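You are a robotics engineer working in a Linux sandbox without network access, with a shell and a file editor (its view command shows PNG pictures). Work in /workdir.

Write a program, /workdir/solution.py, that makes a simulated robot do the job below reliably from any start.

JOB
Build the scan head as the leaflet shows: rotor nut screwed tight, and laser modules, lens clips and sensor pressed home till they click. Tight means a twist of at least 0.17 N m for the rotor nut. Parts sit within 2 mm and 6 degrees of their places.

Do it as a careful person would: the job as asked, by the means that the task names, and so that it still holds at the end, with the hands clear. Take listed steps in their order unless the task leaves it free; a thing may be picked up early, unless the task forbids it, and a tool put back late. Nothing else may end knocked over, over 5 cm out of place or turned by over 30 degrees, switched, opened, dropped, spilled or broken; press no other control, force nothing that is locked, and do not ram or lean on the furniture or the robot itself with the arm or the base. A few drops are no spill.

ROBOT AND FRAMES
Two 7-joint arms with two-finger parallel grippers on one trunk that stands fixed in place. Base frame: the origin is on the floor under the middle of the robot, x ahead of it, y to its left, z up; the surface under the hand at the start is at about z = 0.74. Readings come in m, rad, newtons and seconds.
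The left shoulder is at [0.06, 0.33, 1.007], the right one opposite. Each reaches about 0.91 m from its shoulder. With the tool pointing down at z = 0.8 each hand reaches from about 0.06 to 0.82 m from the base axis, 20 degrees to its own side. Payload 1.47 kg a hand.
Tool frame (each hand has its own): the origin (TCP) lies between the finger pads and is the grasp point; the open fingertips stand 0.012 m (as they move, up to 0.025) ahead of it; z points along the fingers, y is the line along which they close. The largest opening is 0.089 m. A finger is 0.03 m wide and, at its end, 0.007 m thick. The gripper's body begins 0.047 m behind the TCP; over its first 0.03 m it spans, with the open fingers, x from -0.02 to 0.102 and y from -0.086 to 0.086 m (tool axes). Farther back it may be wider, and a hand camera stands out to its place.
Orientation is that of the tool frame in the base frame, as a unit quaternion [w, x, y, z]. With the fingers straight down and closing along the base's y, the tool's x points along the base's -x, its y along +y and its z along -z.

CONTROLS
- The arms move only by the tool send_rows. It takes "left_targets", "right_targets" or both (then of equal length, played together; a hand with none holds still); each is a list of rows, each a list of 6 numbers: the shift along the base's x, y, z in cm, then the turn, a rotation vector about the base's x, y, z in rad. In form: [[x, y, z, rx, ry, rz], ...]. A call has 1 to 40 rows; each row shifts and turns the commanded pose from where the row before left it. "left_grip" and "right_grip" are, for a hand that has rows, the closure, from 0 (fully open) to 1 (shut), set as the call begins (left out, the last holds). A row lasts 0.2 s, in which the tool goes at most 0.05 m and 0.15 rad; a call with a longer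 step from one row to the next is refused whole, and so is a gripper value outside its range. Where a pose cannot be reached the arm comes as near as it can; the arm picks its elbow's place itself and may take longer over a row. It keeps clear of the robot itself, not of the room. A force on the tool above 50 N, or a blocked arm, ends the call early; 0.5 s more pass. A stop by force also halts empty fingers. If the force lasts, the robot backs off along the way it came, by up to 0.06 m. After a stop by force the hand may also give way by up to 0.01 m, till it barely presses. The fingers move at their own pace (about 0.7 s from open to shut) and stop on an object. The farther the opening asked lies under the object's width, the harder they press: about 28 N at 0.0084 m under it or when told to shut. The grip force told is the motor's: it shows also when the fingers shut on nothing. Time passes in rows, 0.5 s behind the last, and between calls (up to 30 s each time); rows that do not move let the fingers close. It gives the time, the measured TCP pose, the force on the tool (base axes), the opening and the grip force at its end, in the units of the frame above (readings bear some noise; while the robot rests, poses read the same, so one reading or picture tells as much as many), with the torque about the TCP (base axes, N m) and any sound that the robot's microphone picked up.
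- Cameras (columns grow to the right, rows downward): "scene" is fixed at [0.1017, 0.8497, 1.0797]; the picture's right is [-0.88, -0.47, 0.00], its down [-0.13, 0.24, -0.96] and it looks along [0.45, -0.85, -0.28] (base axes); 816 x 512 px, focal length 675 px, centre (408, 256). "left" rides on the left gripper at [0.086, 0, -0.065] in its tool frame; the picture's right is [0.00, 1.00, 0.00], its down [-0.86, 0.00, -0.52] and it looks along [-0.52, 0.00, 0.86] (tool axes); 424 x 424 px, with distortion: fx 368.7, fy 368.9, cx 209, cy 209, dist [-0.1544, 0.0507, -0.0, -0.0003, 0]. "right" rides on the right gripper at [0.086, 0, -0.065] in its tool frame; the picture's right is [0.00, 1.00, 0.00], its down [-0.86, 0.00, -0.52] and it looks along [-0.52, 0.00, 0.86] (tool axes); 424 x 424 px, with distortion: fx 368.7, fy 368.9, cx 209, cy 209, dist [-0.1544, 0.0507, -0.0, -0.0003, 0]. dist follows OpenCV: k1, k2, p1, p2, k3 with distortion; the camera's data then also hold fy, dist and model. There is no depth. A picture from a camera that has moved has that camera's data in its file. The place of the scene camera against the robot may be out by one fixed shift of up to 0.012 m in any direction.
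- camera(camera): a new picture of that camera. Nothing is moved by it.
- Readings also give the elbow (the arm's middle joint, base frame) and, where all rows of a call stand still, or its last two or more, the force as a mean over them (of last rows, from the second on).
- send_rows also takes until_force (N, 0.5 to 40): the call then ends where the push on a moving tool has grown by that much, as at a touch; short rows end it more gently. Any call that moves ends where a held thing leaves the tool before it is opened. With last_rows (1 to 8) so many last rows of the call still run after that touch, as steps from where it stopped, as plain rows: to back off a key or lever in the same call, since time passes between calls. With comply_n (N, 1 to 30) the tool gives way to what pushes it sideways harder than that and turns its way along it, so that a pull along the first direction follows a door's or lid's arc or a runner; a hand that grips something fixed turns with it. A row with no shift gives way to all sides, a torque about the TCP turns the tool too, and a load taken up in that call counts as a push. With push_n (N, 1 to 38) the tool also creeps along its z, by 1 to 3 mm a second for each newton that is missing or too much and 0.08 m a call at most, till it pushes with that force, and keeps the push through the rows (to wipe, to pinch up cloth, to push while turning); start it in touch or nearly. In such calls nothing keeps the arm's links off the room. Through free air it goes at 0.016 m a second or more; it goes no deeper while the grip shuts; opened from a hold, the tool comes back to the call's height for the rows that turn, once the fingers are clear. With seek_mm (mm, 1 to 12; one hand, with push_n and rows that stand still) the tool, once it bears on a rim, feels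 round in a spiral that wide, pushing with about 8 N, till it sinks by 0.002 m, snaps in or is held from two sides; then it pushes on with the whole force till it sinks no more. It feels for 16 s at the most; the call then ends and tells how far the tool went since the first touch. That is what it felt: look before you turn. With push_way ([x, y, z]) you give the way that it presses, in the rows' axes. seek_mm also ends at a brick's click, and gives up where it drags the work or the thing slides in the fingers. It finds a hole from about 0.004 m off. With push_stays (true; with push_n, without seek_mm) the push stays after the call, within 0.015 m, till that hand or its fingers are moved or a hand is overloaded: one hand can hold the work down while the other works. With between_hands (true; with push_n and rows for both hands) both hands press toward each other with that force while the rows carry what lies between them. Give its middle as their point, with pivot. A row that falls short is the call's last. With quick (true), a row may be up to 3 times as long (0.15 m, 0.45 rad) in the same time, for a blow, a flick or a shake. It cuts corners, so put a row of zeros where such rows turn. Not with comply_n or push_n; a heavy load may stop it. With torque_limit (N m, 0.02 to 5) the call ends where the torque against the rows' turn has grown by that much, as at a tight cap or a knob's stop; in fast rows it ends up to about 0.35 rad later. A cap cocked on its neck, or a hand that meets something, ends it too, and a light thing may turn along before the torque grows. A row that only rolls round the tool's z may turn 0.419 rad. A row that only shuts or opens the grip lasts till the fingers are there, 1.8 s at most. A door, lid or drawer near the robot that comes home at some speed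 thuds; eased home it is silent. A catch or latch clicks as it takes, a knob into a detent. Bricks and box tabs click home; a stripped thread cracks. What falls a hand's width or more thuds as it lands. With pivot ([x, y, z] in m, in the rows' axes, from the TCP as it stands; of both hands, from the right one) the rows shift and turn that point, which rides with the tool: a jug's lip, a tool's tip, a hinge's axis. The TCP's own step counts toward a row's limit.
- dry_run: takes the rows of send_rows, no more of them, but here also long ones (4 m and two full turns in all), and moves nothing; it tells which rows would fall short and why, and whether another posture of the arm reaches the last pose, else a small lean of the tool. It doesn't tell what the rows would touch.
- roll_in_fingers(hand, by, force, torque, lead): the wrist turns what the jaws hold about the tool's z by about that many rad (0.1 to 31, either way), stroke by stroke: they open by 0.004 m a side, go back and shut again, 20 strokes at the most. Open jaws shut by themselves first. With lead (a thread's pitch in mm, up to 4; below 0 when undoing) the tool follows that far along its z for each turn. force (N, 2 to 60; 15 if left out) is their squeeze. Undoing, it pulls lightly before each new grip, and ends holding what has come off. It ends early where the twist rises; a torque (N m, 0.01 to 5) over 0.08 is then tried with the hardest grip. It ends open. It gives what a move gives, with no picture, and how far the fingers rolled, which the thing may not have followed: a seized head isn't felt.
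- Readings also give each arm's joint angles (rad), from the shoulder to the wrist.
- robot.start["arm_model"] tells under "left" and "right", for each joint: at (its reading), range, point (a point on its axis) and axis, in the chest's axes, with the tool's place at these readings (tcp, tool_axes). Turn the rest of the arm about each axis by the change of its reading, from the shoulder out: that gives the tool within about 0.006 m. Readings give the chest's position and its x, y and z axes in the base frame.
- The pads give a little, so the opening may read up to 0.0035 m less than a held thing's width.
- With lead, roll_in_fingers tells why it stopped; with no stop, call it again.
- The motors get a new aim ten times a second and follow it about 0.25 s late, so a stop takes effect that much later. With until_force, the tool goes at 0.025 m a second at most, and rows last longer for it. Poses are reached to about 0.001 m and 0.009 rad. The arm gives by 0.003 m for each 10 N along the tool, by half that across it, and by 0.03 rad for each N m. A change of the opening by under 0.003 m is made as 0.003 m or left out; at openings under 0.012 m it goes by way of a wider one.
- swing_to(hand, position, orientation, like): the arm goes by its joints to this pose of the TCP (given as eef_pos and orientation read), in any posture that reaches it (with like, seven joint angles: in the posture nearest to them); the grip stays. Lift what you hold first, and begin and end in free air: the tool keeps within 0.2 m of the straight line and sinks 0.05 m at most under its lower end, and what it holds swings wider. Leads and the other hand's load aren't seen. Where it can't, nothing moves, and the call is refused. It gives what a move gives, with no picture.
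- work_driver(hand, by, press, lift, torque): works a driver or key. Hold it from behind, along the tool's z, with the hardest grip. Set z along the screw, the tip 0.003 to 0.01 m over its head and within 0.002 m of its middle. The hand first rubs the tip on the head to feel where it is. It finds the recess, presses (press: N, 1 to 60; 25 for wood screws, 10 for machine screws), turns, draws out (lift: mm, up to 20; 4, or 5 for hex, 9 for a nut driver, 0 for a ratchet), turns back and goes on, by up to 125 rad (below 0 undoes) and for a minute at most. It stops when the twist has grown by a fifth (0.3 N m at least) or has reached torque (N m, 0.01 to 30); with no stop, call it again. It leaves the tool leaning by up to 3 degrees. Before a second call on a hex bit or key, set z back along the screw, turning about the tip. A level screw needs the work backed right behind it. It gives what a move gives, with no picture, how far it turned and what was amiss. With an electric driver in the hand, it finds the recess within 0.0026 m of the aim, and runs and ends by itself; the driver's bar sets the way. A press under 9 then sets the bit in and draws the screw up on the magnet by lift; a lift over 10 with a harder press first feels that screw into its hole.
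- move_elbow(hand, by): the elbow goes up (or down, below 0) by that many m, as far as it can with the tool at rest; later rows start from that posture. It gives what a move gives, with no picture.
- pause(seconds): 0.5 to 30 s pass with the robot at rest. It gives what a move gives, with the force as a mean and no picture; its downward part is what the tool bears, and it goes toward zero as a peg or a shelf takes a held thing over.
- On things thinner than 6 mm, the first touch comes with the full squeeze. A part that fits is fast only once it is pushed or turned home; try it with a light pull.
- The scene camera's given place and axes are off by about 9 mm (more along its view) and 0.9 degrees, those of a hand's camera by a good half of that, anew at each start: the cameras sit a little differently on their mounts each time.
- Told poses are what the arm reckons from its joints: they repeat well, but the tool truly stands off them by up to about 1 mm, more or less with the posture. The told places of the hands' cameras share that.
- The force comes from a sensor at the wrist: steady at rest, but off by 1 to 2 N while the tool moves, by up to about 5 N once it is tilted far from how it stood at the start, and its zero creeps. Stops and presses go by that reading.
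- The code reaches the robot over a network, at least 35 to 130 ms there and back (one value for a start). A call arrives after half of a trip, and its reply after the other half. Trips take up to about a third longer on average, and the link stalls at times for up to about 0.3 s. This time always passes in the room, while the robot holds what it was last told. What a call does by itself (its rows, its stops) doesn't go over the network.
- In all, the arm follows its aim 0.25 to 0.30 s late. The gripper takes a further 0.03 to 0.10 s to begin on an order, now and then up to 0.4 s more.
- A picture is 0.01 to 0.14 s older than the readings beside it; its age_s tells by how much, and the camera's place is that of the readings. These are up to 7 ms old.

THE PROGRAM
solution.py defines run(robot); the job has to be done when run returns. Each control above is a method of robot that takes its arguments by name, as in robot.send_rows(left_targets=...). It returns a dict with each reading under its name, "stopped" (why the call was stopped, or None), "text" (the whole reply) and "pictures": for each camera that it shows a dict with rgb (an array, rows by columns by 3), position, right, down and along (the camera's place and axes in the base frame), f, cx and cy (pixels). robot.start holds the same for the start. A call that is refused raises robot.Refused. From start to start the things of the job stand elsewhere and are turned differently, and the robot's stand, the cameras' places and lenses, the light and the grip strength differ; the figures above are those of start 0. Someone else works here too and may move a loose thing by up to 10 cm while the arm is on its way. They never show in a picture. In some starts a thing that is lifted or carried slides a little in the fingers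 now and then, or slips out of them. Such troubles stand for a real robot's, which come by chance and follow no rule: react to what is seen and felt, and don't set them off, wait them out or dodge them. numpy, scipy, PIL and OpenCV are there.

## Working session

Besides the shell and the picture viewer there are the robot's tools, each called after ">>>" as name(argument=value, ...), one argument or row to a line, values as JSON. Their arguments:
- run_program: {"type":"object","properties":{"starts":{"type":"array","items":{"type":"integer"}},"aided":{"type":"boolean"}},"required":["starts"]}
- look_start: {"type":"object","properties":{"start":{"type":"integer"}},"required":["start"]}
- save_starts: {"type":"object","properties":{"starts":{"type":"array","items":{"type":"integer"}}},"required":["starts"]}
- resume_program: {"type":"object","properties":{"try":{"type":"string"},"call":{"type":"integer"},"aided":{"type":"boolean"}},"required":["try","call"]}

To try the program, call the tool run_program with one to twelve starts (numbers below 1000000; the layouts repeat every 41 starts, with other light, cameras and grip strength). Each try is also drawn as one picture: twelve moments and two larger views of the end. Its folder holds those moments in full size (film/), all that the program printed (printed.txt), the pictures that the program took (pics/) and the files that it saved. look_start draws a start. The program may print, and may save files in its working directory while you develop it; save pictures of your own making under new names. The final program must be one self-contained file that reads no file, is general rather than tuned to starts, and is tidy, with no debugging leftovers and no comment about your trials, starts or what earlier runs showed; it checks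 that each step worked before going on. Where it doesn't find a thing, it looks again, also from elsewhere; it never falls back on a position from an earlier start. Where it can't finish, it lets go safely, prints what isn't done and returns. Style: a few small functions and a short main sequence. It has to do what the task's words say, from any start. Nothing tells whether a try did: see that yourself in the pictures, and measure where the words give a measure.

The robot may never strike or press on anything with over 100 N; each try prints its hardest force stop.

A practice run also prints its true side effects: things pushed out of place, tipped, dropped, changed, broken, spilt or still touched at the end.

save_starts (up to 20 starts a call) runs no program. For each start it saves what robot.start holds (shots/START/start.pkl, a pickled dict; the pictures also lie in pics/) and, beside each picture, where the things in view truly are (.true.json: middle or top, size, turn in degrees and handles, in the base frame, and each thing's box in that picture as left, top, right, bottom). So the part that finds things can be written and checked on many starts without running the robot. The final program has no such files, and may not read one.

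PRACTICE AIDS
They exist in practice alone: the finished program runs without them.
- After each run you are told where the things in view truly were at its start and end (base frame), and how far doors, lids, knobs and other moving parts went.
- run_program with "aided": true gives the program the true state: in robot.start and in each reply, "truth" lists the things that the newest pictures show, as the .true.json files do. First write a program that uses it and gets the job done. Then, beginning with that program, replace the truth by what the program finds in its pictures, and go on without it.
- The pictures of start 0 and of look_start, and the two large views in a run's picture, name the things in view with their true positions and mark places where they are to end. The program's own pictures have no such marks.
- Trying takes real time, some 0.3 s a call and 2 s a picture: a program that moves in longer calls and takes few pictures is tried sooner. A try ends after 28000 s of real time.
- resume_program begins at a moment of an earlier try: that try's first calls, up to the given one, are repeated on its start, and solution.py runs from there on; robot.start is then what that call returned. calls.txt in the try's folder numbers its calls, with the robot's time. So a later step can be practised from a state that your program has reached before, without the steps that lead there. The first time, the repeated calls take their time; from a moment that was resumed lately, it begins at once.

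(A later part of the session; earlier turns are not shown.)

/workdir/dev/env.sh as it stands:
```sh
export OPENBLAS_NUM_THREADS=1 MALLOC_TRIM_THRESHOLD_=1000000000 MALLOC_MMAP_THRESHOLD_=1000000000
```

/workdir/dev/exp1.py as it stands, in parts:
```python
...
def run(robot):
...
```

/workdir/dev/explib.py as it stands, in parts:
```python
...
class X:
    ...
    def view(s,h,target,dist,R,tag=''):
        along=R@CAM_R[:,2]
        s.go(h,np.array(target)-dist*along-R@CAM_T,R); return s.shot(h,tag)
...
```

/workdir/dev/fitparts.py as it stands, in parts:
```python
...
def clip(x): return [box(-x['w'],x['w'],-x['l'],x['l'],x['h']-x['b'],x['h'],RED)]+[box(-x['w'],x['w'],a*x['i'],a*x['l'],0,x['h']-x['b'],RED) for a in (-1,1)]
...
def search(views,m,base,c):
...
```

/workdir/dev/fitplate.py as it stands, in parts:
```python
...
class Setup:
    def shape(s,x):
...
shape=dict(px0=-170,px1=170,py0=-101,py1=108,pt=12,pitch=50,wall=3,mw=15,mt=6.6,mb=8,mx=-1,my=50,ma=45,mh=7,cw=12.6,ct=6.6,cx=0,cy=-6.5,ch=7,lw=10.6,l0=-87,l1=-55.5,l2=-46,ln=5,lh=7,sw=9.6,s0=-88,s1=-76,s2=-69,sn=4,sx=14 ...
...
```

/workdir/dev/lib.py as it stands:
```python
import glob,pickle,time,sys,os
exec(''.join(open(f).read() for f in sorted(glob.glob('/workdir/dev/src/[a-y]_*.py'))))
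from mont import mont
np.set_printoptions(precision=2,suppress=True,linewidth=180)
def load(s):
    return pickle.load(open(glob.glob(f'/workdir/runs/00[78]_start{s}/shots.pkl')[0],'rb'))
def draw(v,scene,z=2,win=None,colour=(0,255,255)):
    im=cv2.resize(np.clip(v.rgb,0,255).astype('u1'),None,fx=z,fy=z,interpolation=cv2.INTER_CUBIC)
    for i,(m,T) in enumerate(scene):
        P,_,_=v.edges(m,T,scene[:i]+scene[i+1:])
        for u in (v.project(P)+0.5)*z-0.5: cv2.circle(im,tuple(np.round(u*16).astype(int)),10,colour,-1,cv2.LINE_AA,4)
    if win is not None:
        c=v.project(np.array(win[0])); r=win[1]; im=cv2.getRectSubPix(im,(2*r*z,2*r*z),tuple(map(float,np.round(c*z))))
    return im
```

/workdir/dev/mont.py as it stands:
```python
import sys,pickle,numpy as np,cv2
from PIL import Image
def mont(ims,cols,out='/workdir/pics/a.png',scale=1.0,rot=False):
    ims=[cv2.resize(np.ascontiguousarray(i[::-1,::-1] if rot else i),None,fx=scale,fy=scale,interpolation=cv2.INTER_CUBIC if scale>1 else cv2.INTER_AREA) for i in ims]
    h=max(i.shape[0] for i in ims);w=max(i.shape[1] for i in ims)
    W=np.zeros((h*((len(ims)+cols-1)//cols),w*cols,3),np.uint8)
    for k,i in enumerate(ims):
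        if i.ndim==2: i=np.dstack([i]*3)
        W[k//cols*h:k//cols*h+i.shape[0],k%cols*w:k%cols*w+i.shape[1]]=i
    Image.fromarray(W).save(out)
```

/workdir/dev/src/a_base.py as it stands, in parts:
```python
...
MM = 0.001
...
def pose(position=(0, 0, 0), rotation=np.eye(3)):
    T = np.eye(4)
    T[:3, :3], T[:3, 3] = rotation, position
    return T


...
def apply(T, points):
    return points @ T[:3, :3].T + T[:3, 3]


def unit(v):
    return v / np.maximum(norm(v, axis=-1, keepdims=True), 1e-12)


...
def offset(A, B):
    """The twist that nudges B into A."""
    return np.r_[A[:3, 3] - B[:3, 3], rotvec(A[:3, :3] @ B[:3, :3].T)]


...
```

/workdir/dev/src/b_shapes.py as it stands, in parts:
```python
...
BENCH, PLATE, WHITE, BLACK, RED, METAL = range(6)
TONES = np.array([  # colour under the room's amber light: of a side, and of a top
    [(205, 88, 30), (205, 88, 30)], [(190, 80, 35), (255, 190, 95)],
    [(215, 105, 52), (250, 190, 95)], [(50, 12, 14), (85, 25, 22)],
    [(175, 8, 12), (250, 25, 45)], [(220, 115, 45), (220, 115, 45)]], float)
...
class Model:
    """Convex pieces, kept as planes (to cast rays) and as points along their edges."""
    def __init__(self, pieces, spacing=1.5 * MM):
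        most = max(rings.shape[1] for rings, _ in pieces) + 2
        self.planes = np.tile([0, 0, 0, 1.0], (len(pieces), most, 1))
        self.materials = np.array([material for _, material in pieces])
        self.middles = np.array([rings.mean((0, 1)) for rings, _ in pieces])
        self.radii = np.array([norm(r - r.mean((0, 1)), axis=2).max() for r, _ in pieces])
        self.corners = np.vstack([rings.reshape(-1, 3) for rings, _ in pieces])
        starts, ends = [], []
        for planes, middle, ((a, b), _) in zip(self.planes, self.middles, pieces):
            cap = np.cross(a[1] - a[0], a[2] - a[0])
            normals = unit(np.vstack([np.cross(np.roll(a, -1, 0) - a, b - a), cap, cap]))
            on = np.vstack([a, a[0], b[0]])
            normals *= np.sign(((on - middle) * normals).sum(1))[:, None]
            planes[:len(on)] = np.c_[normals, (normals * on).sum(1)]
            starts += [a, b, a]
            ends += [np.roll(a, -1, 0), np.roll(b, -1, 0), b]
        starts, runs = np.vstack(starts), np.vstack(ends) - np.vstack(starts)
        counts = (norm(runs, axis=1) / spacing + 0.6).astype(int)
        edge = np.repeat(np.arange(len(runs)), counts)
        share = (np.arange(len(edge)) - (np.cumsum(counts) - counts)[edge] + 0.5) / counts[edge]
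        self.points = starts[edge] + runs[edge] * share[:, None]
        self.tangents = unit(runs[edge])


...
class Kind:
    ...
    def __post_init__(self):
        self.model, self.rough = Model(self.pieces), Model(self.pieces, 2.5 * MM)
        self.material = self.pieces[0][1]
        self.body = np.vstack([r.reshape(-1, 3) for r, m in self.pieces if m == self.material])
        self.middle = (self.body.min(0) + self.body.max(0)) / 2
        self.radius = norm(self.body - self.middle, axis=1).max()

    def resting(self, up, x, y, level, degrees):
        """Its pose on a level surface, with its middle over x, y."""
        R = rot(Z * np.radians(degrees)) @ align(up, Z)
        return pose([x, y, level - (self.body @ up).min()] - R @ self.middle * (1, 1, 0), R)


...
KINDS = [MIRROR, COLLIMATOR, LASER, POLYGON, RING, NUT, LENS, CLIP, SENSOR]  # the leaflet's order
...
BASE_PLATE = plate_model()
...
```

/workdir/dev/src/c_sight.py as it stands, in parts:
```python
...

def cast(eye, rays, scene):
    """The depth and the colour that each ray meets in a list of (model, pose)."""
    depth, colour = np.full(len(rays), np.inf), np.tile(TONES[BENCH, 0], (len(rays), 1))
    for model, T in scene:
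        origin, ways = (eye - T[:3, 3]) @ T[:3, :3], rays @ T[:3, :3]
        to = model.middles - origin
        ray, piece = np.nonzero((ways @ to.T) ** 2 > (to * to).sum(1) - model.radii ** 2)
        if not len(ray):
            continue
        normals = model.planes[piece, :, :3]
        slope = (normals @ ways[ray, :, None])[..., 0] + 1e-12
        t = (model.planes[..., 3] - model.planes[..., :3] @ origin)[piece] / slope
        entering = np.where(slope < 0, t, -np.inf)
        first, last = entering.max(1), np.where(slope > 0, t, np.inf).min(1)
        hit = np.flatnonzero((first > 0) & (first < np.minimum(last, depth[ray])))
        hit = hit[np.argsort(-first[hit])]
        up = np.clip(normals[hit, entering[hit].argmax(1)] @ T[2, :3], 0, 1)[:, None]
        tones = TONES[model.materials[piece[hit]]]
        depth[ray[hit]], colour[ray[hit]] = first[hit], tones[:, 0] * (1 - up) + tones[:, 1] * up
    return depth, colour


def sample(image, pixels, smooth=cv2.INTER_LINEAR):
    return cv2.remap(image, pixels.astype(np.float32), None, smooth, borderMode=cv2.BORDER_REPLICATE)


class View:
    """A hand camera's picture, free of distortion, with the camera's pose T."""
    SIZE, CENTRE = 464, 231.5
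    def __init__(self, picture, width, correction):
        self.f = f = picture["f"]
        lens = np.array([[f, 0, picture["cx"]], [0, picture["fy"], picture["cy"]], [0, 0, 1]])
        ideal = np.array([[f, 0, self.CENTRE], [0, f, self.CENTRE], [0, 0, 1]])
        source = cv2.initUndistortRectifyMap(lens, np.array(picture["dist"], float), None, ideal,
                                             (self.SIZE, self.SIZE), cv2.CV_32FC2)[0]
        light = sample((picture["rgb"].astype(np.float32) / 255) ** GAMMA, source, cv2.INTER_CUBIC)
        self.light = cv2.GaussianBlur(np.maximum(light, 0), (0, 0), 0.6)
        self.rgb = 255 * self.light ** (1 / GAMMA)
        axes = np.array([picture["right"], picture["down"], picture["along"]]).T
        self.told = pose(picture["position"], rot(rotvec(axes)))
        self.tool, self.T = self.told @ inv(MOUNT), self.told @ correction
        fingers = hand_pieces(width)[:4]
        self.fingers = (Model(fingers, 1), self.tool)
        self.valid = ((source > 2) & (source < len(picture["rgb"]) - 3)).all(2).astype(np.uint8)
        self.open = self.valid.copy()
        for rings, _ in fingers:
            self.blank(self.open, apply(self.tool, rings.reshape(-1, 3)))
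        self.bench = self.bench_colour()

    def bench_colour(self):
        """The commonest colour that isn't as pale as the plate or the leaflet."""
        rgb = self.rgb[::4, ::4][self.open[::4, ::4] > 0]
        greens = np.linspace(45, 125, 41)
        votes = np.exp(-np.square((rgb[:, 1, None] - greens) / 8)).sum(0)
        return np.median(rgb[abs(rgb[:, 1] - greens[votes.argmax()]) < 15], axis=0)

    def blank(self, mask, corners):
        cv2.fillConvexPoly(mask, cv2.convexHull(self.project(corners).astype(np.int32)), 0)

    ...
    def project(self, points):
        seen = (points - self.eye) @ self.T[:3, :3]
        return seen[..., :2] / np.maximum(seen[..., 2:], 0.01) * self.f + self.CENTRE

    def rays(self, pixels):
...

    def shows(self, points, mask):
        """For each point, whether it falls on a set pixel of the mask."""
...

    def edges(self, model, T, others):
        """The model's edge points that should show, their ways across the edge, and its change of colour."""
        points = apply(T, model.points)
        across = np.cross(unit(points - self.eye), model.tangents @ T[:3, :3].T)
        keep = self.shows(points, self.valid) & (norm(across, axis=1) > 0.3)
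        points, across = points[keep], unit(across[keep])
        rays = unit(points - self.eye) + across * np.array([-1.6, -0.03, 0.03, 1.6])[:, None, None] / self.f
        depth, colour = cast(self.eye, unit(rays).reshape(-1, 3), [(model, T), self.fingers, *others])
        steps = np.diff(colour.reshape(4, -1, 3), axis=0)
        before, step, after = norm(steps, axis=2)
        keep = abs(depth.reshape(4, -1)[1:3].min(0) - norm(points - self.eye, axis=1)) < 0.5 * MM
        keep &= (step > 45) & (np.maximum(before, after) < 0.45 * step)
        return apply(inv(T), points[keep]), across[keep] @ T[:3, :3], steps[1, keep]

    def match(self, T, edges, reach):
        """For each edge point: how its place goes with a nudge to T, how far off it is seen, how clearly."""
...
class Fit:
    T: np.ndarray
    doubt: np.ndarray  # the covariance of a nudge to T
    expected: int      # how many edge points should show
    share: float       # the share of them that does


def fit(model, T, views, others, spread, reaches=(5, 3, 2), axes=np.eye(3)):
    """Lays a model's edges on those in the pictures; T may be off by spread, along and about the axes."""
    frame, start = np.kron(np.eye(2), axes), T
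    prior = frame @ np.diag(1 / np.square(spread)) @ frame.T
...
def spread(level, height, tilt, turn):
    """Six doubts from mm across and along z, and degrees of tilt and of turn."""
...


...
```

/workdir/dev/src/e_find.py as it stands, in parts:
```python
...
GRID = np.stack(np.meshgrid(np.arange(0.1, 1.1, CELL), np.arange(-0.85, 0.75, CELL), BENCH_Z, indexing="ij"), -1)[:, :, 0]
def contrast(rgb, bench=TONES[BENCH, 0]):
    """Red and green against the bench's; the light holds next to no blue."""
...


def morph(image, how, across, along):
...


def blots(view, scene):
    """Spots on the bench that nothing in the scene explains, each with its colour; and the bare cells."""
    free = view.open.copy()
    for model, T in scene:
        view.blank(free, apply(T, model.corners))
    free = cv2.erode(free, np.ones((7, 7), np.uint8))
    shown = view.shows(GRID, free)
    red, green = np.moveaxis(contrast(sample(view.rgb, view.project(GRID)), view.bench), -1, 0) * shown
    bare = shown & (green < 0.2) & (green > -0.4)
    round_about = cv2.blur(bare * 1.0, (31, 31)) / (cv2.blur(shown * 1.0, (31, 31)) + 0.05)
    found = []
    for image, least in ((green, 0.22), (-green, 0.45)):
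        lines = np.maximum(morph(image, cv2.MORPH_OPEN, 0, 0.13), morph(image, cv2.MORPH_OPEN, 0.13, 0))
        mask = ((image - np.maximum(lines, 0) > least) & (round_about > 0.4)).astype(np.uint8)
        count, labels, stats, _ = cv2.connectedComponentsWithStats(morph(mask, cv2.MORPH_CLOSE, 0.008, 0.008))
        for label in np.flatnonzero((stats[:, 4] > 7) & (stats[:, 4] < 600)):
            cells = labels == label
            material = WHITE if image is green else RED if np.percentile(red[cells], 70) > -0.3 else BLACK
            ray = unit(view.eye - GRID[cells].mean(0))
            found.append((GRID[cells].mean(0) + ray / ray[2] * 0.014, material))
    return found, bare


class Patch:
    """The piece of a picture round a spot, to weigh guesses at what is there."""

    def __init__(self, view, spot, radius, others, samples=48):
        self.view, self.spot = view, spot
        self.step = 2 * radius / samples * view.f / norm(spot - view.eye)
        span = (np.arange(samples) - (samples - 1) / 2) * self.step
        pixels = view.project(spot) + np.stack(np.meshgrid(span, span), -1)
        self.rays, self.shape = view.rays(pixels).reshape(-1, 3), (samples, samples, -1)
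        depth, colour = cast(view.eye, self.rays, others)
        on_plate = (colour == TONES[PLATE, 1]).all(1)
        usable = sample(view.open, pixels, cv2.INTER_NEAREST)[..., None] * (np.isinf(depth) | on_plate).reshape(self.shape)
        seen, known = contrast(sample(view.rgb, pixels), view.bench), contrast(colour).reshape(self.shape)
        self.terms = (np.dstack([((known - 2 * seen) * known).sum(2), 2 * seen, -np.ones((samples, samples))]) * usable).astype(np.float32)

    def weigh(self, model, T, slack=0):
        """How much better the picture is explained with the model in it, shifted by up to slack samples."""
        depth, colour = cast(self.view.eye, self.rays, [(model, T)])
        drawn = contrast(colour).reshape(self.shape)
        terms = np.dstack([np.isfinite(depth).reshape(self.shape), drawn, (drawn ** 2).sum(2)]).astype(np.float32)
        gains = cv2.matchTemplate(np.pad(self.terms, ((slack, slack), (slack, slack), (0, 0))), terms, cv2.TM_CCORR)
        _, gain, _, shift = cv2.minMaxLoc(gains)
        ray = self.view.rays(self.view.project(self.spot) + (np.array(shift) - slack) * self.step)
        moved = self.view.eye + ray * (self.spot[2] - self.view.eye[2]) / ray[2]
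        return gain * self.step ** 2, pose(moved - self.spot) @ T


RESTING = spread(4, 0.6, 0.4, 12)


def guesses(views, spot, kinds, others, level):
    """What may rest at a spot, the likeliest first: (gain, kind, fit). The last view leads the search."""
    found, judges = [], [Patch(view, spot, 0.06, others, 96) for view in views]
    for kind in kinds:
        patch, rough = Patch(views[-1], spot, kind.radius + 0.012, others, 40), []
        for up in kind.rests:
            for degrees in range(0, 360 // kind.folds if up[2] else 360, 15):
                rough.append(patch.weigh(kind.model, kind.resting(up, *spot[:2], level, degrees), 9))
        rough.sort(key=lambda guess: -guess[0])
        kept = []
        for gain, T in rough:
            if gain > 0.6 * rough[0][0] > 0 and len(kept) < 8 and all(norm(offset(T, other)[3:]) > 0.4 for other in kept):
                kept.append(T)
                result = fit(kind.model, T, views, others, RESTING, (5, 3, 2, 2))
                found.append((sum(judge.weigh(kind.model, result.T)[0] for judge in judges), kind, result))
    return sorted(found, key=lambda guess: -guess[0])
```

View /workdir/pics/a.png

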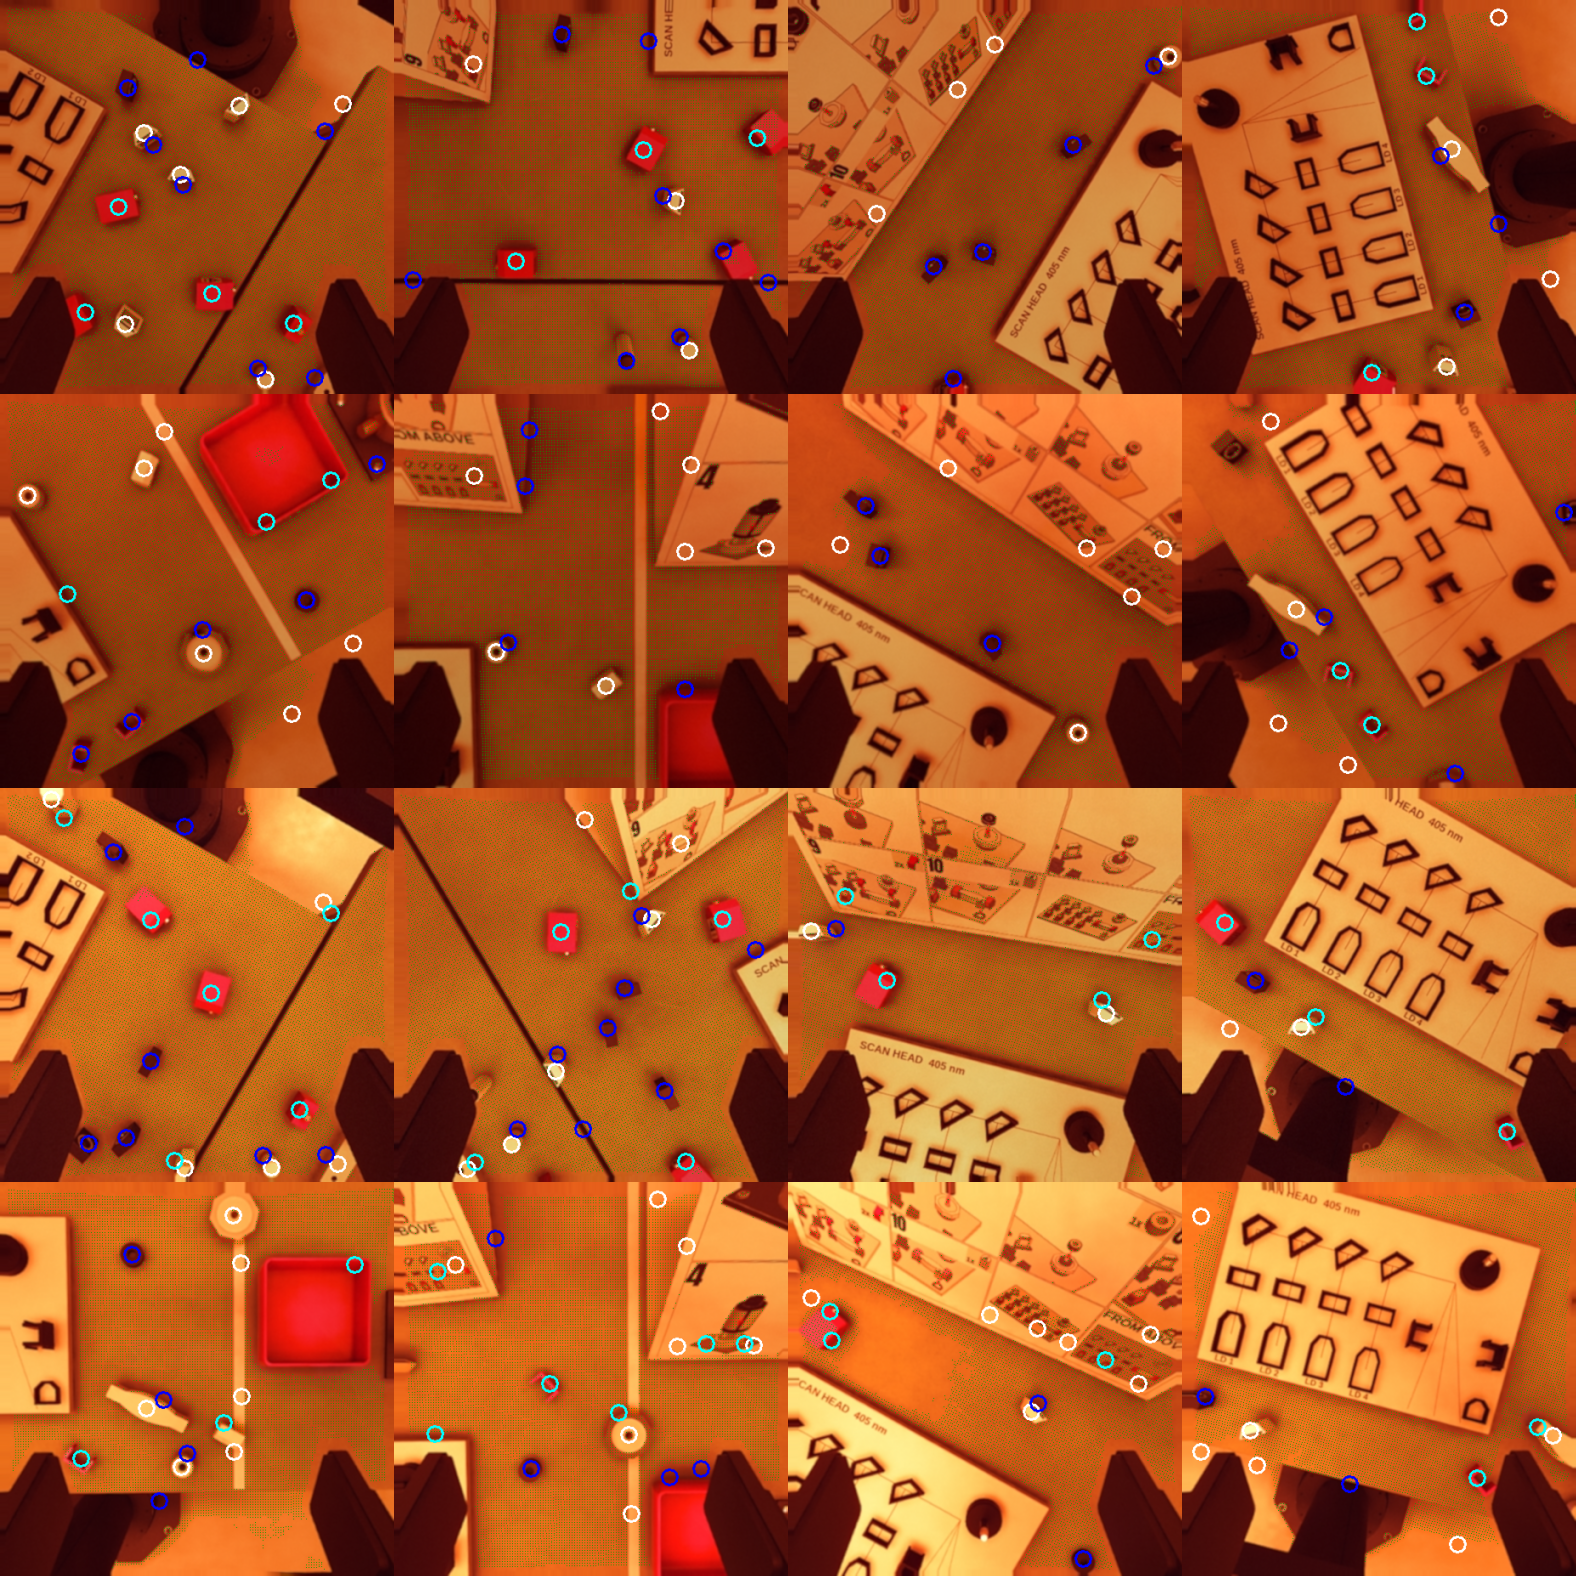

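```bash
cd /workdir
python - <<'E'
s=open('/workdir/dev/src/e_find.py').read()
i=s.index('def blots'); j=s.index('class Patch')
s=s[:i]+'''def blots(view, scene):
    """Spots on the bench that nothing in the scene explains, each with its colour, the largest first."""
    free = view.open.copy()
    for model, T in scene:
        view.blank(free, apply(T, model.corners))
    shown = view.shows(GRID, cv2.erode(free, np.ones((7, 7), np.uint8)))
    red, green = np.moveaxis(contrast(sample(view.rgb, view.project(GRID)), view.bench), -1, 0) * shown
    bare = cv2.blur(1.0 * shown * (abs(green) < 0.35), (31, 31)) / (cv2.blur(1.0 * shown, (31, 31)) + 0.05)
    found = []
    for material, image, least in ((WHITE, green, 0.25), (RED, red - green, 0.45), (BLACK, -red, 0.5)):
        lines = np.maximum(morph(image, cv2.MORPH_OPEN, 0, 0.13), morph(image, cv2.MORPH_OPEN, 0.13, 0))
        mask = ((image - np.maximum(lines, 0) > least) & (bare > 0.4)).astype(np.uint8)
        _, labels, stats, _ = cv2.connectedComponentsWithStats(morph(mask, cv2.MORPH_CLOSE, 0.008, 0.008))
        for label in np.flatnonzero((stats[:, 4] > 7) & (stats[:, 4] < 600)):
            middle = GRID[labels == label].mean(0)
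            ray = view.eye - middle
            found.append((stats[label, 4], middle + ray / ray[2] * 0.014, material))
    return [blot[1:] for blot in sorted(found, key=lambda blot: -blot[0])]


'''+s[j:]
s=s.replace('''        seen, known = contrast(sample(view.rgb, pixels), view.bench), contrast(colour).reshape(self.shape)
''','''        rgb, known = sample(view.rgb, pixels), contrast(colour).reshape(self.shape)
        plain = (usable[..., 0] > 0) & (known[..., 1] == 0) & (abs(contrast(rgb, view.bench)[..., 1]) < 0.4)
        seen = contrast(rgb, np.median(rgb[plain], axis=0) if plain.mean() > 0.2 else view.bench)
''')
open('/workdir/dev/src/e_find.py','w').write(s)
s=open('/workdir/dev/src/b_shapes.py').read()
s=s.replace('''        self.model, self.rough = Model(self.pieces), Model(self.pieces, 2.5 * MM)
        self.material = self.pieces[0][1]
        self.body = np.vstack([r.reshape(-1, 3) for r, m in self.pieces if m == self.material])
''','''        self.model, material = Model(self.pieces), self.pieces[0][1]
        self.colour = WHITE if material == METAL else material
        self.body = np.vstack([r.reshape(-1, 3) for r, m in self.pieces if m == material])
''')
open('/workdir/dev/src/b_shapes.py','w').write(s)
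E
cat > dev/t3.py <<'E'
exec(open('lib.py').read())
cal=pickle.load(open('cal.pkl','rb'))
out=[]
for s in map(int,sys.argv[1:]):
  P,S=load(s); truth={}
  for p in S:
    for t in p['truth']: truth[(t['name'],*np.round(t.get('middle',t.get('top')),2))]=t
  for k,p in enumerate(S):
    if p['tag']!='survey': continue
    C,P=cal[s,p['hand']]; v=View(p,p['width'],C); t0=time.time()
    for sp,mat in blots(v,[(BASE_PLATE,P)]):
        G=guesses([v],sp,[K for K in KINDS if K.colour==mat],[(BASE_PLATE,P)],P[2,3]-0.014)
        out.append((s,k,sp,mat,[(g,K.name,f.T,f.expected,f.share) for g,K,f in G]))
    print(s,k,round(time.time()-t0,1),end='; ',flush=True)
  pickle.dump((out,truth),open(f'/tmp/g{s}.pkl','wb')); out=[]
E
. dev/env.sh; cd dev; python -c "
import pickle
p,S=pickle.load(open('../runs/007_start1/shots.pkl','rb')); print(S[0]['truth'][0])"; (python t3.py 0 1 2 &  python t3.py 3 4 5; wait)
```

```text
{'name': 'collimator lens', 'centre': [0.413, 0.057, 0.756], 'size': [0.024, 0.012, 0.032], 'yaw': 10.0, 'tilt': 0, 'foot_top_z': [0.74, 0.772]}Traceback (most recent call last):
  File "/workdir/dev/t3.py", line 7, in <module>
    for t in p['truth']: truth[(t['name'],*np.round(t.get('middle',t.get('top')),2))]=t
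                                           ~~~~~~~~^^^^^^^^^^^^^^^^^^^^^^^^^^^^^^^^
    return _wrapfunc(a, 'round', decimals=decimals, out=out)
    return _wrapit(obj, method, *args, **kwds)
    result = getattr(arr, method)(*args, **kwds)
TypeError: unsupported operand type(s) for *: 'NoneType' and 'float'
Traceback (most recent call last):
  File "/workdir/dev/t3.py", line 7, in <module>
    for t in p['truth']: truth[(t['name'],*np.round(t.get('middle',t.get('top')),2))]=t
                                           ~~~~~~~~^^^^^^^^^^^^^^^^^^^^^^^^^^^^^^^^
TypeError: unsupported operand type(s) for *: 'NoneType' and 'float'
```

```bash
cd /workdir/dev; . ./env.sh; sed -i "s/t.get('middle',t.get('top'))/t['centre']/" t3.py; (python t3.py 0 1 2 &  python t3.py 3 4 5; wait) 2>&1 | tail -5
cat > t4.py <<'E'
exec(open('lib.py').read())
KN={k.name:k for k in KINDS}
rows=[];false=[]
for s in map(int,sys.argv[1:]):
    out,truth=pickle.load(open(f'/tmp/g{s}.pkl','rb')); tr=list(truth.values())
    for s,k,sp,mat,G in out:
        if not G: continue
        g,n,T,e,sh=G[0]; c=apply(T,KN[n].middle)
        t=min(tr,key=lambda t:norm(np.array(t['centre'])[:2]-c[:2])); d=norm(np.array(t['centre'])[:2]-c[:2])
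        tn=t['name'].replace('beam sensor','sensor')
        if d<0.02 and tn in KN and KN[tn].colour==mat: rows.append((tn,n==tn,d*1e3,sh,e,g,s,k,round(T[2,2],1),max([x[4] for x in G if x[1]==tn],default=0)))
        else: false.append((n,sh,e,g,s,k,d*1e3))
for n in KN:
    R=[r for r in rows if r[0]==n]; ok=[r for r in R if r[1]]
    if not R: continue
    print(n,len(R),'right',len(ok),'d',np.percentile([r[2] for r in ok],[50,90,100]),'share',np.percentile([r[3] for r in ok],[0,10,50]),'edges',np.percentile([r[4] for r in ok],[0,50]),'gain',np.percentile([r[5] for r in ok],[0,10,50]),'upright',sum(r[8]==1 for r in ok))
    print('   wrong',[(r[6],r[7],round(r[3],2),round(r[9],2)) for r in R if not r[1]])
print(len(false)); print([(n[:6],round(sh,2),e,round(g),s,k,round(d)) for n,sh,e,g,s,k,d in sorted(false,key=lambda f:-f[1])[:30]])
E
python t4.py 0 1 2 3 4 5 | sed 's/np.float64//g'
```

```text
Still running in the background as job /tmp/bash_jobs.1000/cabac821abb3 (pid 2184).
```

```bash
ls -la /tmp/g*.pkl; ps aux | grep t3.py | head; free -m
```

```text
-rw-r--r-- 1 agent agent 209420 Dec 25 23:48 /tmp/g0.pkl
-rw-r--r-- 1 agent agent 241647 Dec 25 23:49 /tmp/g3.pkl
agent     2210  0.0  0.0   4320  2676 ?        S    23:54   0:00 grep t3.py
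               total        used        free      shared  buff/cache   available
Mem:            3984         514        3357          13         330        3470
Swap:              0           0           0
```

```bash
kill -- -$(cat /tmp/bash_jobs.1000/cabac821abb3/pid); cd /workdir/dev; . ./env.sh
cat > t4.py <<'E'
exec(open('lib.py').read())
KN={k.name:k for k in KINDS}
rows=[];false=[]
for s in map(int,sys.argv[1:]):
    out,truth=pickle.load(open(f'/tmp/g{s}.pkl','rb')); tr=list(truth.values())
    for s,k,sp,mat,G in out:
        if not G: continue
        g,n,T,e,sh=G[0]; c=apply(T,KN[n].middle)
        t=min(tr,key=lambda t:norm(np.array(t['centre'])[:2]-c[:2])); d=norm(np.array(t['centre'])[:2]-c[:2])
        tn=t['name'].replace('beam sensor','sensor')
        if d<0.02 and tn in KN and KN[tn].colour==mat: rows.append((tn,n==tn,d*1e3,sh,e,g,s,k,round(T[2,2],1),max([x[4] for x in G if x[1]==tn],default=0)))
        else: false.append((n,sh,e,g,s,k,d*1e3))
for n in KN:
    R=[r for r in rows if r[0]==n]; ok=[r for r in R if r[1]]
    if not ok: print(n,len(R),'none'); continue
    print(n,len(R),'right',len(ok),'d',np.percentile([r[2] for r in ok],[50,90,100]),'share',np.percentile([r[3] for r in ok],[0,10,50]),'edges',np.percentile([r[4] for r in ok],[0,50]),'gain',np.percentile([r[5] for r in ok],[0,10,50]),'upright',sum(r[8]==1 for r in ok))
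    print('   wrong',[(r[6],r[7],round(r[3],2),round(r[9],2)) for r in R if not r[1]])
print(len(false)); print([(n[:6],round(sh,2),e,round(g),s,k,round(d)) for n,sh,e,g,s,k,d in sorted(false,key=lambda f:-f[1])[:20]])
E
python t4.py 0 3 | sed 's/np.float64//g'
cat > t5.py <<'E'
exec(open('lib.py').read())
import cProfile,pstats
cal=pickle.load(open('cal.pkl','rb')); P,S=load(1); p=S[0]; C,P=cal[1,'left']; v=View(p,p['width'],C)
def f():
    B=blots(v,[(BASE_PLATE,P)]); print(len(B))
    for sp,mat in B[:6]: guesses([v],sp,[K for K in KINDS if K.colour==mat],[(BASE_PLATE,P)],P[2,3]-0.014)
cProfile.run('f()','/tmp/p'); pstats.Stats('/tmp/p').sort_stats('tottime').print_stats(8)
E
python t5.py | grep -v '^$' | cut -c1-150
```

```text
beam mirror 16 right 10 d [0.93 1.87 2.17] share [0.5  0.51 0.87] edges [34. 49.] gain [39.99 55.1  81.88] upright 0
   wrong [(0, 0, (0.42), (0.6)), (0, 2, (0.48), (0.44)), (0, 10, (0.39), (0.86)), (3, 0, (0.55), (0.97)), (3, 0, (1.0), (1.0)), (3, 2, (0.6), (0.88))]
collimator lens 19 right 10 d [ 0.9   3.22 10.43] share [0.74 0.74 0.98] edges [34.  61.5] gain [330.14 341.64 627.09] upright 4
   wrong [(0, 0, (0.41), (0.97)), (0, 2, (0.4), (1.0)), (0, 3, (0.44), (0.98)), (0, 3, (0.5), (0.96)), (0, 11, (0.63), (0.93)), (3, 0, (0.53), (0.91)), (3, 1, (0.4), (0.58)), (3, 3, (0.63), (0.98)), (3, 11, (0.71), (0.98))]
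laser module 15 right 15 d [ 1.47  4.66 10.19] share [0.26 0.36 0.68] edges [ 47. 116.] gain [359.92 475.57 691.94] upright 0
   wrong []
polygon mirror 3 right 3 d [1.28 1.9  2.06] share [0.93 0.94 1.  ] edges [108. 112.] gain [203.24 233.4  354.01] upright 3
   wrong []
clamp ring 6 right 6 d [0.71 1.23 1.44] share [1. 1. 1.] edges [32. 48.] gain [442.1  467.06 626.04] upright 6
   wrong []
rotor nut 3 right 3 d [0.4  1.1  1.27] share [1. 1. 1.] edges [60. 62.] gain [ 26.27  41.58 102.79] upright 3
   wrong []
long scan lens 5 right 5 d [1.34 1.44 1.48] share [0.96 0.97 1.  ] edges [ 69. 109.] gain [492.98 503.03 566.54] upright 5
   wrong []
lens clip 4 right 4 d [1.64 7.28 9.67] share [0.06 0.22 0.71] edges [35. 98.] gain [ 55.14 102.4  242.56] upright 0
   wrong []
sensor 1 right 1 d [1.65 1.65 1.65] share [0.95 0.95 0.95] edges [60. 60.] gain [258.47 258.47 258.47] upright 0
   wrong []
71
[('sensor', (0.99), 70, 266, 0, 9, 175), ('beam m', (0.92), 26, 56, 0, 1, 77), ('collim', (0.91), 14, 169, 0, 2, 207), ('rotor ', (0.75), 16, 98, 3, 0, 97), ('lens c', (0.73), 58, 235, 0, 8, 124), ('collim', (0.71), 93, 127, 3, 2, 146), ('clamp ', (0.69), 23, 104, 3, 3, 8), ('beam m', (0.66), 49, 34, 3, 9, 96), ('long s', (0.65), 42, 128, 3, 2, 36), ('rotor ', (0.64), 11, 74, 3, 1, 162), ('lens c', (0.63), 55, 24, 0, 11, 74), ('collim', (0.59), 102, 376, 3, 9, 176), ('rotor ', (0.57), 39, 51, 0, 10, 123), ('long s', (0.51), 162, 684, 0, 2, 80), ('clamp ', (0.49), 23, 138, 3, 11, 5), ('lens c', (0.49), 99, 144, 0, 3, 76), ('long s', (0.47), 162, 399, 0, 2, 76), ('sensor', (0.44), 64, 45, 0, 1, 163), ('long s', (0.42), 40, 117, 3, 0, 193), ('clamp ', (0.42), 25, 158, 0, 1, 19)]
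14
Fri Dec 25 23:54:51 2026    /tmp/p
         782721 function calls in 22.566 seconds
   Ordered by: internal time
   List reduced from 229 to 8 due to restriction <8>
   ncalls  tottime  percall  cumtime  percall filename:lineno(function)
     1234   15.538    0.013   15.538    0.013 {matchTemplate}
     1429    2.181    0.002    3.239    0.002 <string>:270(cast)
    22682    0.681    0.000    0.681    0.000 {method 'reduce' of 'numpy.ufunc' objects}
     3266    0.218    0.000    0.218    0.000 {method 'nonzero' of 'numpy.ndarray' objects}
     1234    0.177    0.000   19.141    0.016 <string>:612(weigh)
     2273    0.171    0.000    0.537    0.000 <string>:30(rotvec)
     1780    0.169    0.000    0.187    0.000 <string>:334(project)
     1298    0.139    0.000    0.139    0.000 <string>:566(contrast)
```

```bash
cd /workdir; python - <<'E'
s=open('/workdir/dev/src/e_find.py').read()
i=s.index('class Patch')
s=s[:i]+'''RESTING = spread(4, 0.6, 0.4, 12)


def slid(view, model, T, others, slack):
    """Slides a model's edges over the picture by up to slack: its best score, and the pose there."""
    points, across, change = view.edges(model, T, others)
    if len(points) < 5:
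        return -np.inf, T
    span = np.arange(-slack, slack + MM, 1.5 * MM)
    shifts = np.stack(np.meshgrid(span, span, 0), -1).reshape(-1, 3)
    middle = apply(T, points.mean(0))
    pixels = view.project(apply(T, points))[:, None] + view.project(middle + shifts) - view.project(middle)
    ways = unit(across @ T[:3, :3].T @ view.T[:3, :2])[:, :, None] * unit(change[:, :2])[:, None]
    rises = sample(view.slopes(norm(middle - view.eye)), pixels) @ ways.reshape(-1, 4, 1).astype(np.float32)
    scores = (np.clip(rises[..., 0], -0.5, 1) - 0.4).sum(0)
    return scores.max(), pose(shifts[scores.argmax()]) @ T


def guesses(views, spot, kinds, others, level):
    """What may rest at a spot, the likeliest first, as (kind, fit). The last view leads the search."""
    rough = []
    for kind in kinds:
        for up in kind.rests:
            period = 360 / kind.folds if up[2] else 360 if kind.folds == 1 else 180
            rough += [(*slid(views[-1], kind.coarse, kind.resting(up, *spot[:2], level, degrees), others, 0.012), kind)
                      for degrees in np.arange(0, period, np.degrees(0.0045 / kind.radius))]
    rough.sort(key=lambda guess: -guess[0])
    kept = []
    for score, T, kind in rough:
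        if score > max(0.4 * rough[0][0], 1) and len(kept) < 10 and not any(
                kind is its_kind and norm(offset(T, other)[3:]) < 0.5 for its_kind, other in kept):
            kept.append((kind, T))
    found = [(kind, fit(kind.model, T, views, others, RESTING, (4, 3, 2, 2))) for kind, T in kept]
    return sorted(found, key=lambda guess: -guess[1].evidence)
'''
open('/workdir/dev/src/e_find.py','w').write(s)
s=open('/workdir/dev/src/b_shapes.py').read()
s=s.replace("self.model, material = Model(self.pieces), self.pieces[0][1]","self.model, self.coarse, material = Model(self.pieces), Model(self.pieces, 3 * MM), self.pieces[0][1]")
open('/workdir/dev/src/b_shapes.py','w').write(s)
s=open('/workdir/dev/src/c_sight.py').read()
s=s.replace('''    def edges(self''','''    def slopes(self, distance):
        """The slopes of red and green along the rows and columns, blurred by about a mm at that distance."""
        blur = max(round(self.f * MM / distance), 1)
        if blur not in self.blurred:
            soft = cv2.GaussianBlur(self.rgb[..., :2], (0, 0), blur)
            self.blurred[blur] = np.dstack(np.gradient(soft, axis=(1, 0))) * np.float32(np.hypot(blur, 1.2) / 18)
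        return self.blurred[blur]

    def edges(self''')
s=s.replace("self.bench = self.bench_colour()","self.bench, self.blurred = self.bench_colour(), {}")
s=s.replace('''    share: float       # the share of them that does
''','''    share: float       # the share of them that does

    @property
    def evidence(self):
        return self.expected * (self.share - 0.6)
''')
open('/workdir/dev/src/c_sight.py','w').write(s)
E
cd dev; . ./env.sh; sed -i 's/\[(g,K.name,f.T,f.expected,f.share) for g,K,f in G\]/[(f.evidence,K.name,f.T,f.expected,f.share) for K,f in G]/' t3.py;  python t5.py | grep -v '^$' | cut -c1-150
```

```text
14
Fri Dec 25 23:55:28 2026    /tmp/p
         924282 function calls in 13.077 seconds
   Ordered by: internal time
   List reduced from 198 to 8 due to restriction <8>
   ncalls  tottime  percall  cumtime  percall filename:lineno(function)
     1467    4.354    0.003    6.448    0.004 <string>:270(cast)
     1409    1.316    0.001   11.126    0.008 <string>:610(slid)
    32899    1.167    0.000    1.167    0.000 {method 'reduce' of 'numpy.ufunc' objects}
     6543    0.655    0.000    0.655    0.000 {method 'nonzero' of 'numpy.ndarray' objects}
     1758    0.612    0.000    0.612    0.000 {remap}
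     1467    0.497    0.000    8.436    0.006 <string>:354(edges)
     5813    0.263    0.000    0.275    0.000 <string>:334(project)
```

```bash
cd /workdir; python - <<'E'
s=open('/workdir/dev/src/c_sight.py').read()
i=s.index('def cast'); j=s.index('def sample')
s=s[:i]+'''def cast(eye, rays, scene):
    """The depth and the colour that each ray meets in a list of (model, pose)."""
    depth, colour = np.full(len(rays), np.inf), np.tile(TONES[BENCH, 0], (len(rays), 1))
    axis = unit(rays.sum(0))
    fan = norm(rays - axis, axis=1).max(initial=0)
    for model, T in scene:
        origin = (eye - T[:3, 3]) @ T[:3, :3]
        to = model.middles - origin
        far = norm(to, axis=1)
        near = np.flatnonzero(norm(to - far[:, None] * (axis @ T[:3, :3]), axis=1) < 1.2 * model.radii + fan * far)
        if not len(near):
            continue
        ways = rays @ T[:3, :3]
        ray, piece = np.nonzero((ways @ to[near].T) ** 2 > far[near] ** 2 - model.radii[near] ** 2)
        planes = model.planes[near, :model.sides[near].max()]
        slope = (planes[..., :3] @ ways.T)[piece, :, ray] + 1e-12
        t = (planes[..., 3] - planes[..., :3] @ origin)[piece] / slope
        entering = np.where(slope < 0, t, -np.inf)
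        first, last = entering.max(1), np.where(slope > 0, t, np.inf).min(1)
        hit = np.flatnonzero((first > 0) & (first < np.minimum(last, depth[ray])))
        hit = hit[np.argsort(-first[hit])]
        up = np.clip(planes[piece[hit], entering[hit].argmax(1), :3] @ T[2, :3], 0, 1)[:, None]
        tones = TONES[model.materials[near[piece[hit]]]]
        depth[ray[hit]], colour[ray[hit]] = first[hit], tones[:, 0] * (1 - up) + tones[:, 1] * up
    return depth, colour


'''+s[j:]
open('/workdir/dev/src/c_sight.py','w').write(s)
s=open('/workdir/dev/src/b_shapes.py').read()
s=s.replace('''        most = max(rings.shape[1] for rings, _ in pieces) + 2
        self.planes = np.tile([0, 0, 0, 1.0], (len(pieces), most, 1))
''','''        self.sides = np.array([rings.shape[1] + 2 for rings, _ in pieces])
        self.planes = np.tile([0, 0, 0, 1.0], (len(pieces), self.sides.max(), 1))
''')
open('/workdir/dev/src/b_shapes.py','w').write(s)
s=open('/workdir/dev/src/e_find.py').read()
s=s.replace("def slid(view, model, T, others, slack)","def slid(view, model, T, slack)").replace("view.edges(model, T, others)","view.edges(model, T, [])").replace("degrees), others, 0.012)","degrees), 0.012)")
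open('/workdir/dev/src/e_find.py','w').write(s)
E
cd dev; . ./env.sh; python t5.py | grep -v '^$' | cut -c1-150 | head -12; (python t3.py 0 &  python t3.py 3; wait) 2>&1 | tail -5;  python t4.py 0 3 | sed 's/np.float64//g'
```

```text
14
Fri Dec 25 23:55:57 2026    /tmp/p
         1031134 function calls in 10.935 seconds
   Ordered by: internal time
   List reduced from 198 to 8 due to restriction <8>
   ncalls  tottime  percall  cumtime  percall filename:lineno(function)
     1467    2.492    0.002    4.290    0.003 <string>:270(cast)
     1409    1.421    0.001    9.135    0.006 <string>:615(slid)
    43152    1.282    0.000    1.282    0.000 {method 'reduce' of 'numpy.ufunc' objects}
     1758    0.733    0.000    0.733    0.000 {remap}
     1467    0.447    0.000    6.181    0.004 <string>:359(edges)
0 0 10.9; 3 0 18.4; 0 1 13.6; 3 1 24.0; 0 2 24.1; 0 3 7.1; 3 2 15.9; 3 3 11.9; 0 8 15.0; 3 8 15.9; 0 9 21.3; 3 9 16.3; 0 10 13.7; 0 11 5.8; 3 10 17.9; 3 11 17.5; beam mirror 16 right 16 d [0.72 1.32 1.71] share [0.78 0.83 0.95] edges [38. 53.] gain [11.2  13.1  16.89] upright 12
   wrong []
collimator lens 20 right 20 d [ 0.91  1.52 18.59] share [0.58 0.87 0.97] edges [40.  62.5] gain [-0.74 12.75 24.  ] upright 9
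   wrong []
laser module 15 right 15 d [1.65 2.35 2.49] share [0.54 0.62 0.77] edges [ 47. 113.] gain [-8.37  1.35 16.62] upright 0
   wrong []
polygon mirror 3 right 3 d [1.28 1.91 2.06] share [0.89 0.91 1.  ] edges [108. 112.] gain [31.19 33.91 44.8 ] upright 3
   wrong []
clamp ring 6 right 5 d [0.66 1.27 1.44] share [1. 1. 1.] edges [31. 49.] gain [12.4 14.8 19.6] upright 5
   wrong [(0, 11, (0.59), 0)]
rotor nut 3 right 3 d [0.4  1.09 1.26] share [1. 1. 1.] edges [60. 62.] gain [24.   24.16 24.8 ] upright 3
   wrong []
long scan lens 5 right 5 d [1.36 1.51 1.53] share [0.96 0.97 1.  ] edges [ 69. 109.] gain [25.   26.04 43.6 ] upright 5
   wrong []
lens clip 4 right 4 d [ 2.4  11.81 15.77] share [0.53 0.56 0.69] edges [41. 90.] gain [-2.76 -0.85  8.01] upright 0
   wrong []
sensor 1 none
74
[('rotor ', (1.0), 15, 6, 0, 2, 86), ('beam m', (1.0), 16, 6, 0, 8, 64), ('long s', (1.0), 19, 8, 3, 1, 156), ('sensor', (0.99), 70, 27, 0, 9, 175), ('sensor', (0.92), 25, 8, 0, 1, 83), ('long s', (0.9), 48, 14, 3, 0, 22), ('lens c', (0.78), 97, 17, 0, 8, 125), ('collim', (0.76), 25, 4, 0, 2, 199), ('lens c', (0.76), 98, 16, 0, 3, 75), ('long s', (0.75), 44, 7, 3, 0, 168), ('collim', (0.73), 48, 6, 3, 11, 11), ('collim', (0.71), 53, 6, 3, 3, 9), ('collim', (0.71), 95, 10, 3, 2, 146), ('collim', (0.7), 44, 4, 0, 2, 22), ('sensor', (0.67), 60, 4, 0, 2, 59), ('lens c', (0.67), 116, 8, 0, 11, 75), ('rotor ', (0.67), 24, 2, 0, 10, 139), ('beam m', (0.66), 50, 3, 3, 8, 29), ('sensor', (0.66), 30, 2, 3, 0, 96), ('long s', (0.65), 65, 3, 0, 10, 199)]
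```

```bash
cd /workdir/dev; . ./env.sh; cat >> lib.py <<'E'
def crop(v,model,T,others=(),r=0.034,px=260,dots=True):
    c=v.project(apply(T,model.corners.mean(0))); rp=r*v.f/norm(T[:3,3]-v.eye); z=px/2/rp
    M=np.array([[z,0,px/2-z*c[0]],[0,z,px/2-z*c[1]]]); im=cv2.warpAffine(np.clip(v.rgb,0,255).astype('u1'),M,(px,px),flags=cv2.INTER_CUBIC)
    if dots:
        E=v.edges(model,T,list(others)); _,d,cl=v.match(T,E,2)
        for u,ok in zip(v.project(apply(T,E[0]))@M[:,:2].T+M[:,2],cl*(abs(d)<1)): cv2.circle(im,tuple(np.round(u*16).astype(int).tolist()),18,(0,255,0) if ok>0.6 else (255,255,255) if ok>0.2 else (0,80,255),-1,cv2.LINE_AA,4)
    return im
E
cat > t6.py <<'E'
exec(open('lib.py').read())
KN={k.name:k for k in KINDS}; cal=pickle.load(open('cal.pkl','rb')); ims={}
for s in (0,3):
    out,truth=pickle.load(open(f'/tmp/g{s}.pkl','rb')); _,S=load(s)
    for s,k,sp,mat,G in out:
        if not G: continue
        g,n,T,e,sh=G[0]
        if n in('laser module','lens clip') and sh>0.5 and e>60:
            v=View(S[k],S[k]['width'],cal[s,S[k]['hand']][0]); ims.setdefault(n,[]).extend([crop(v,KN[n].model,T,dots=False),crop(v,KN[n].model,T)])
mont(ims['laser module'][:18]+ims['lens clip'][:12],6)
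E
python t6.py
```

```text
(no output)
```

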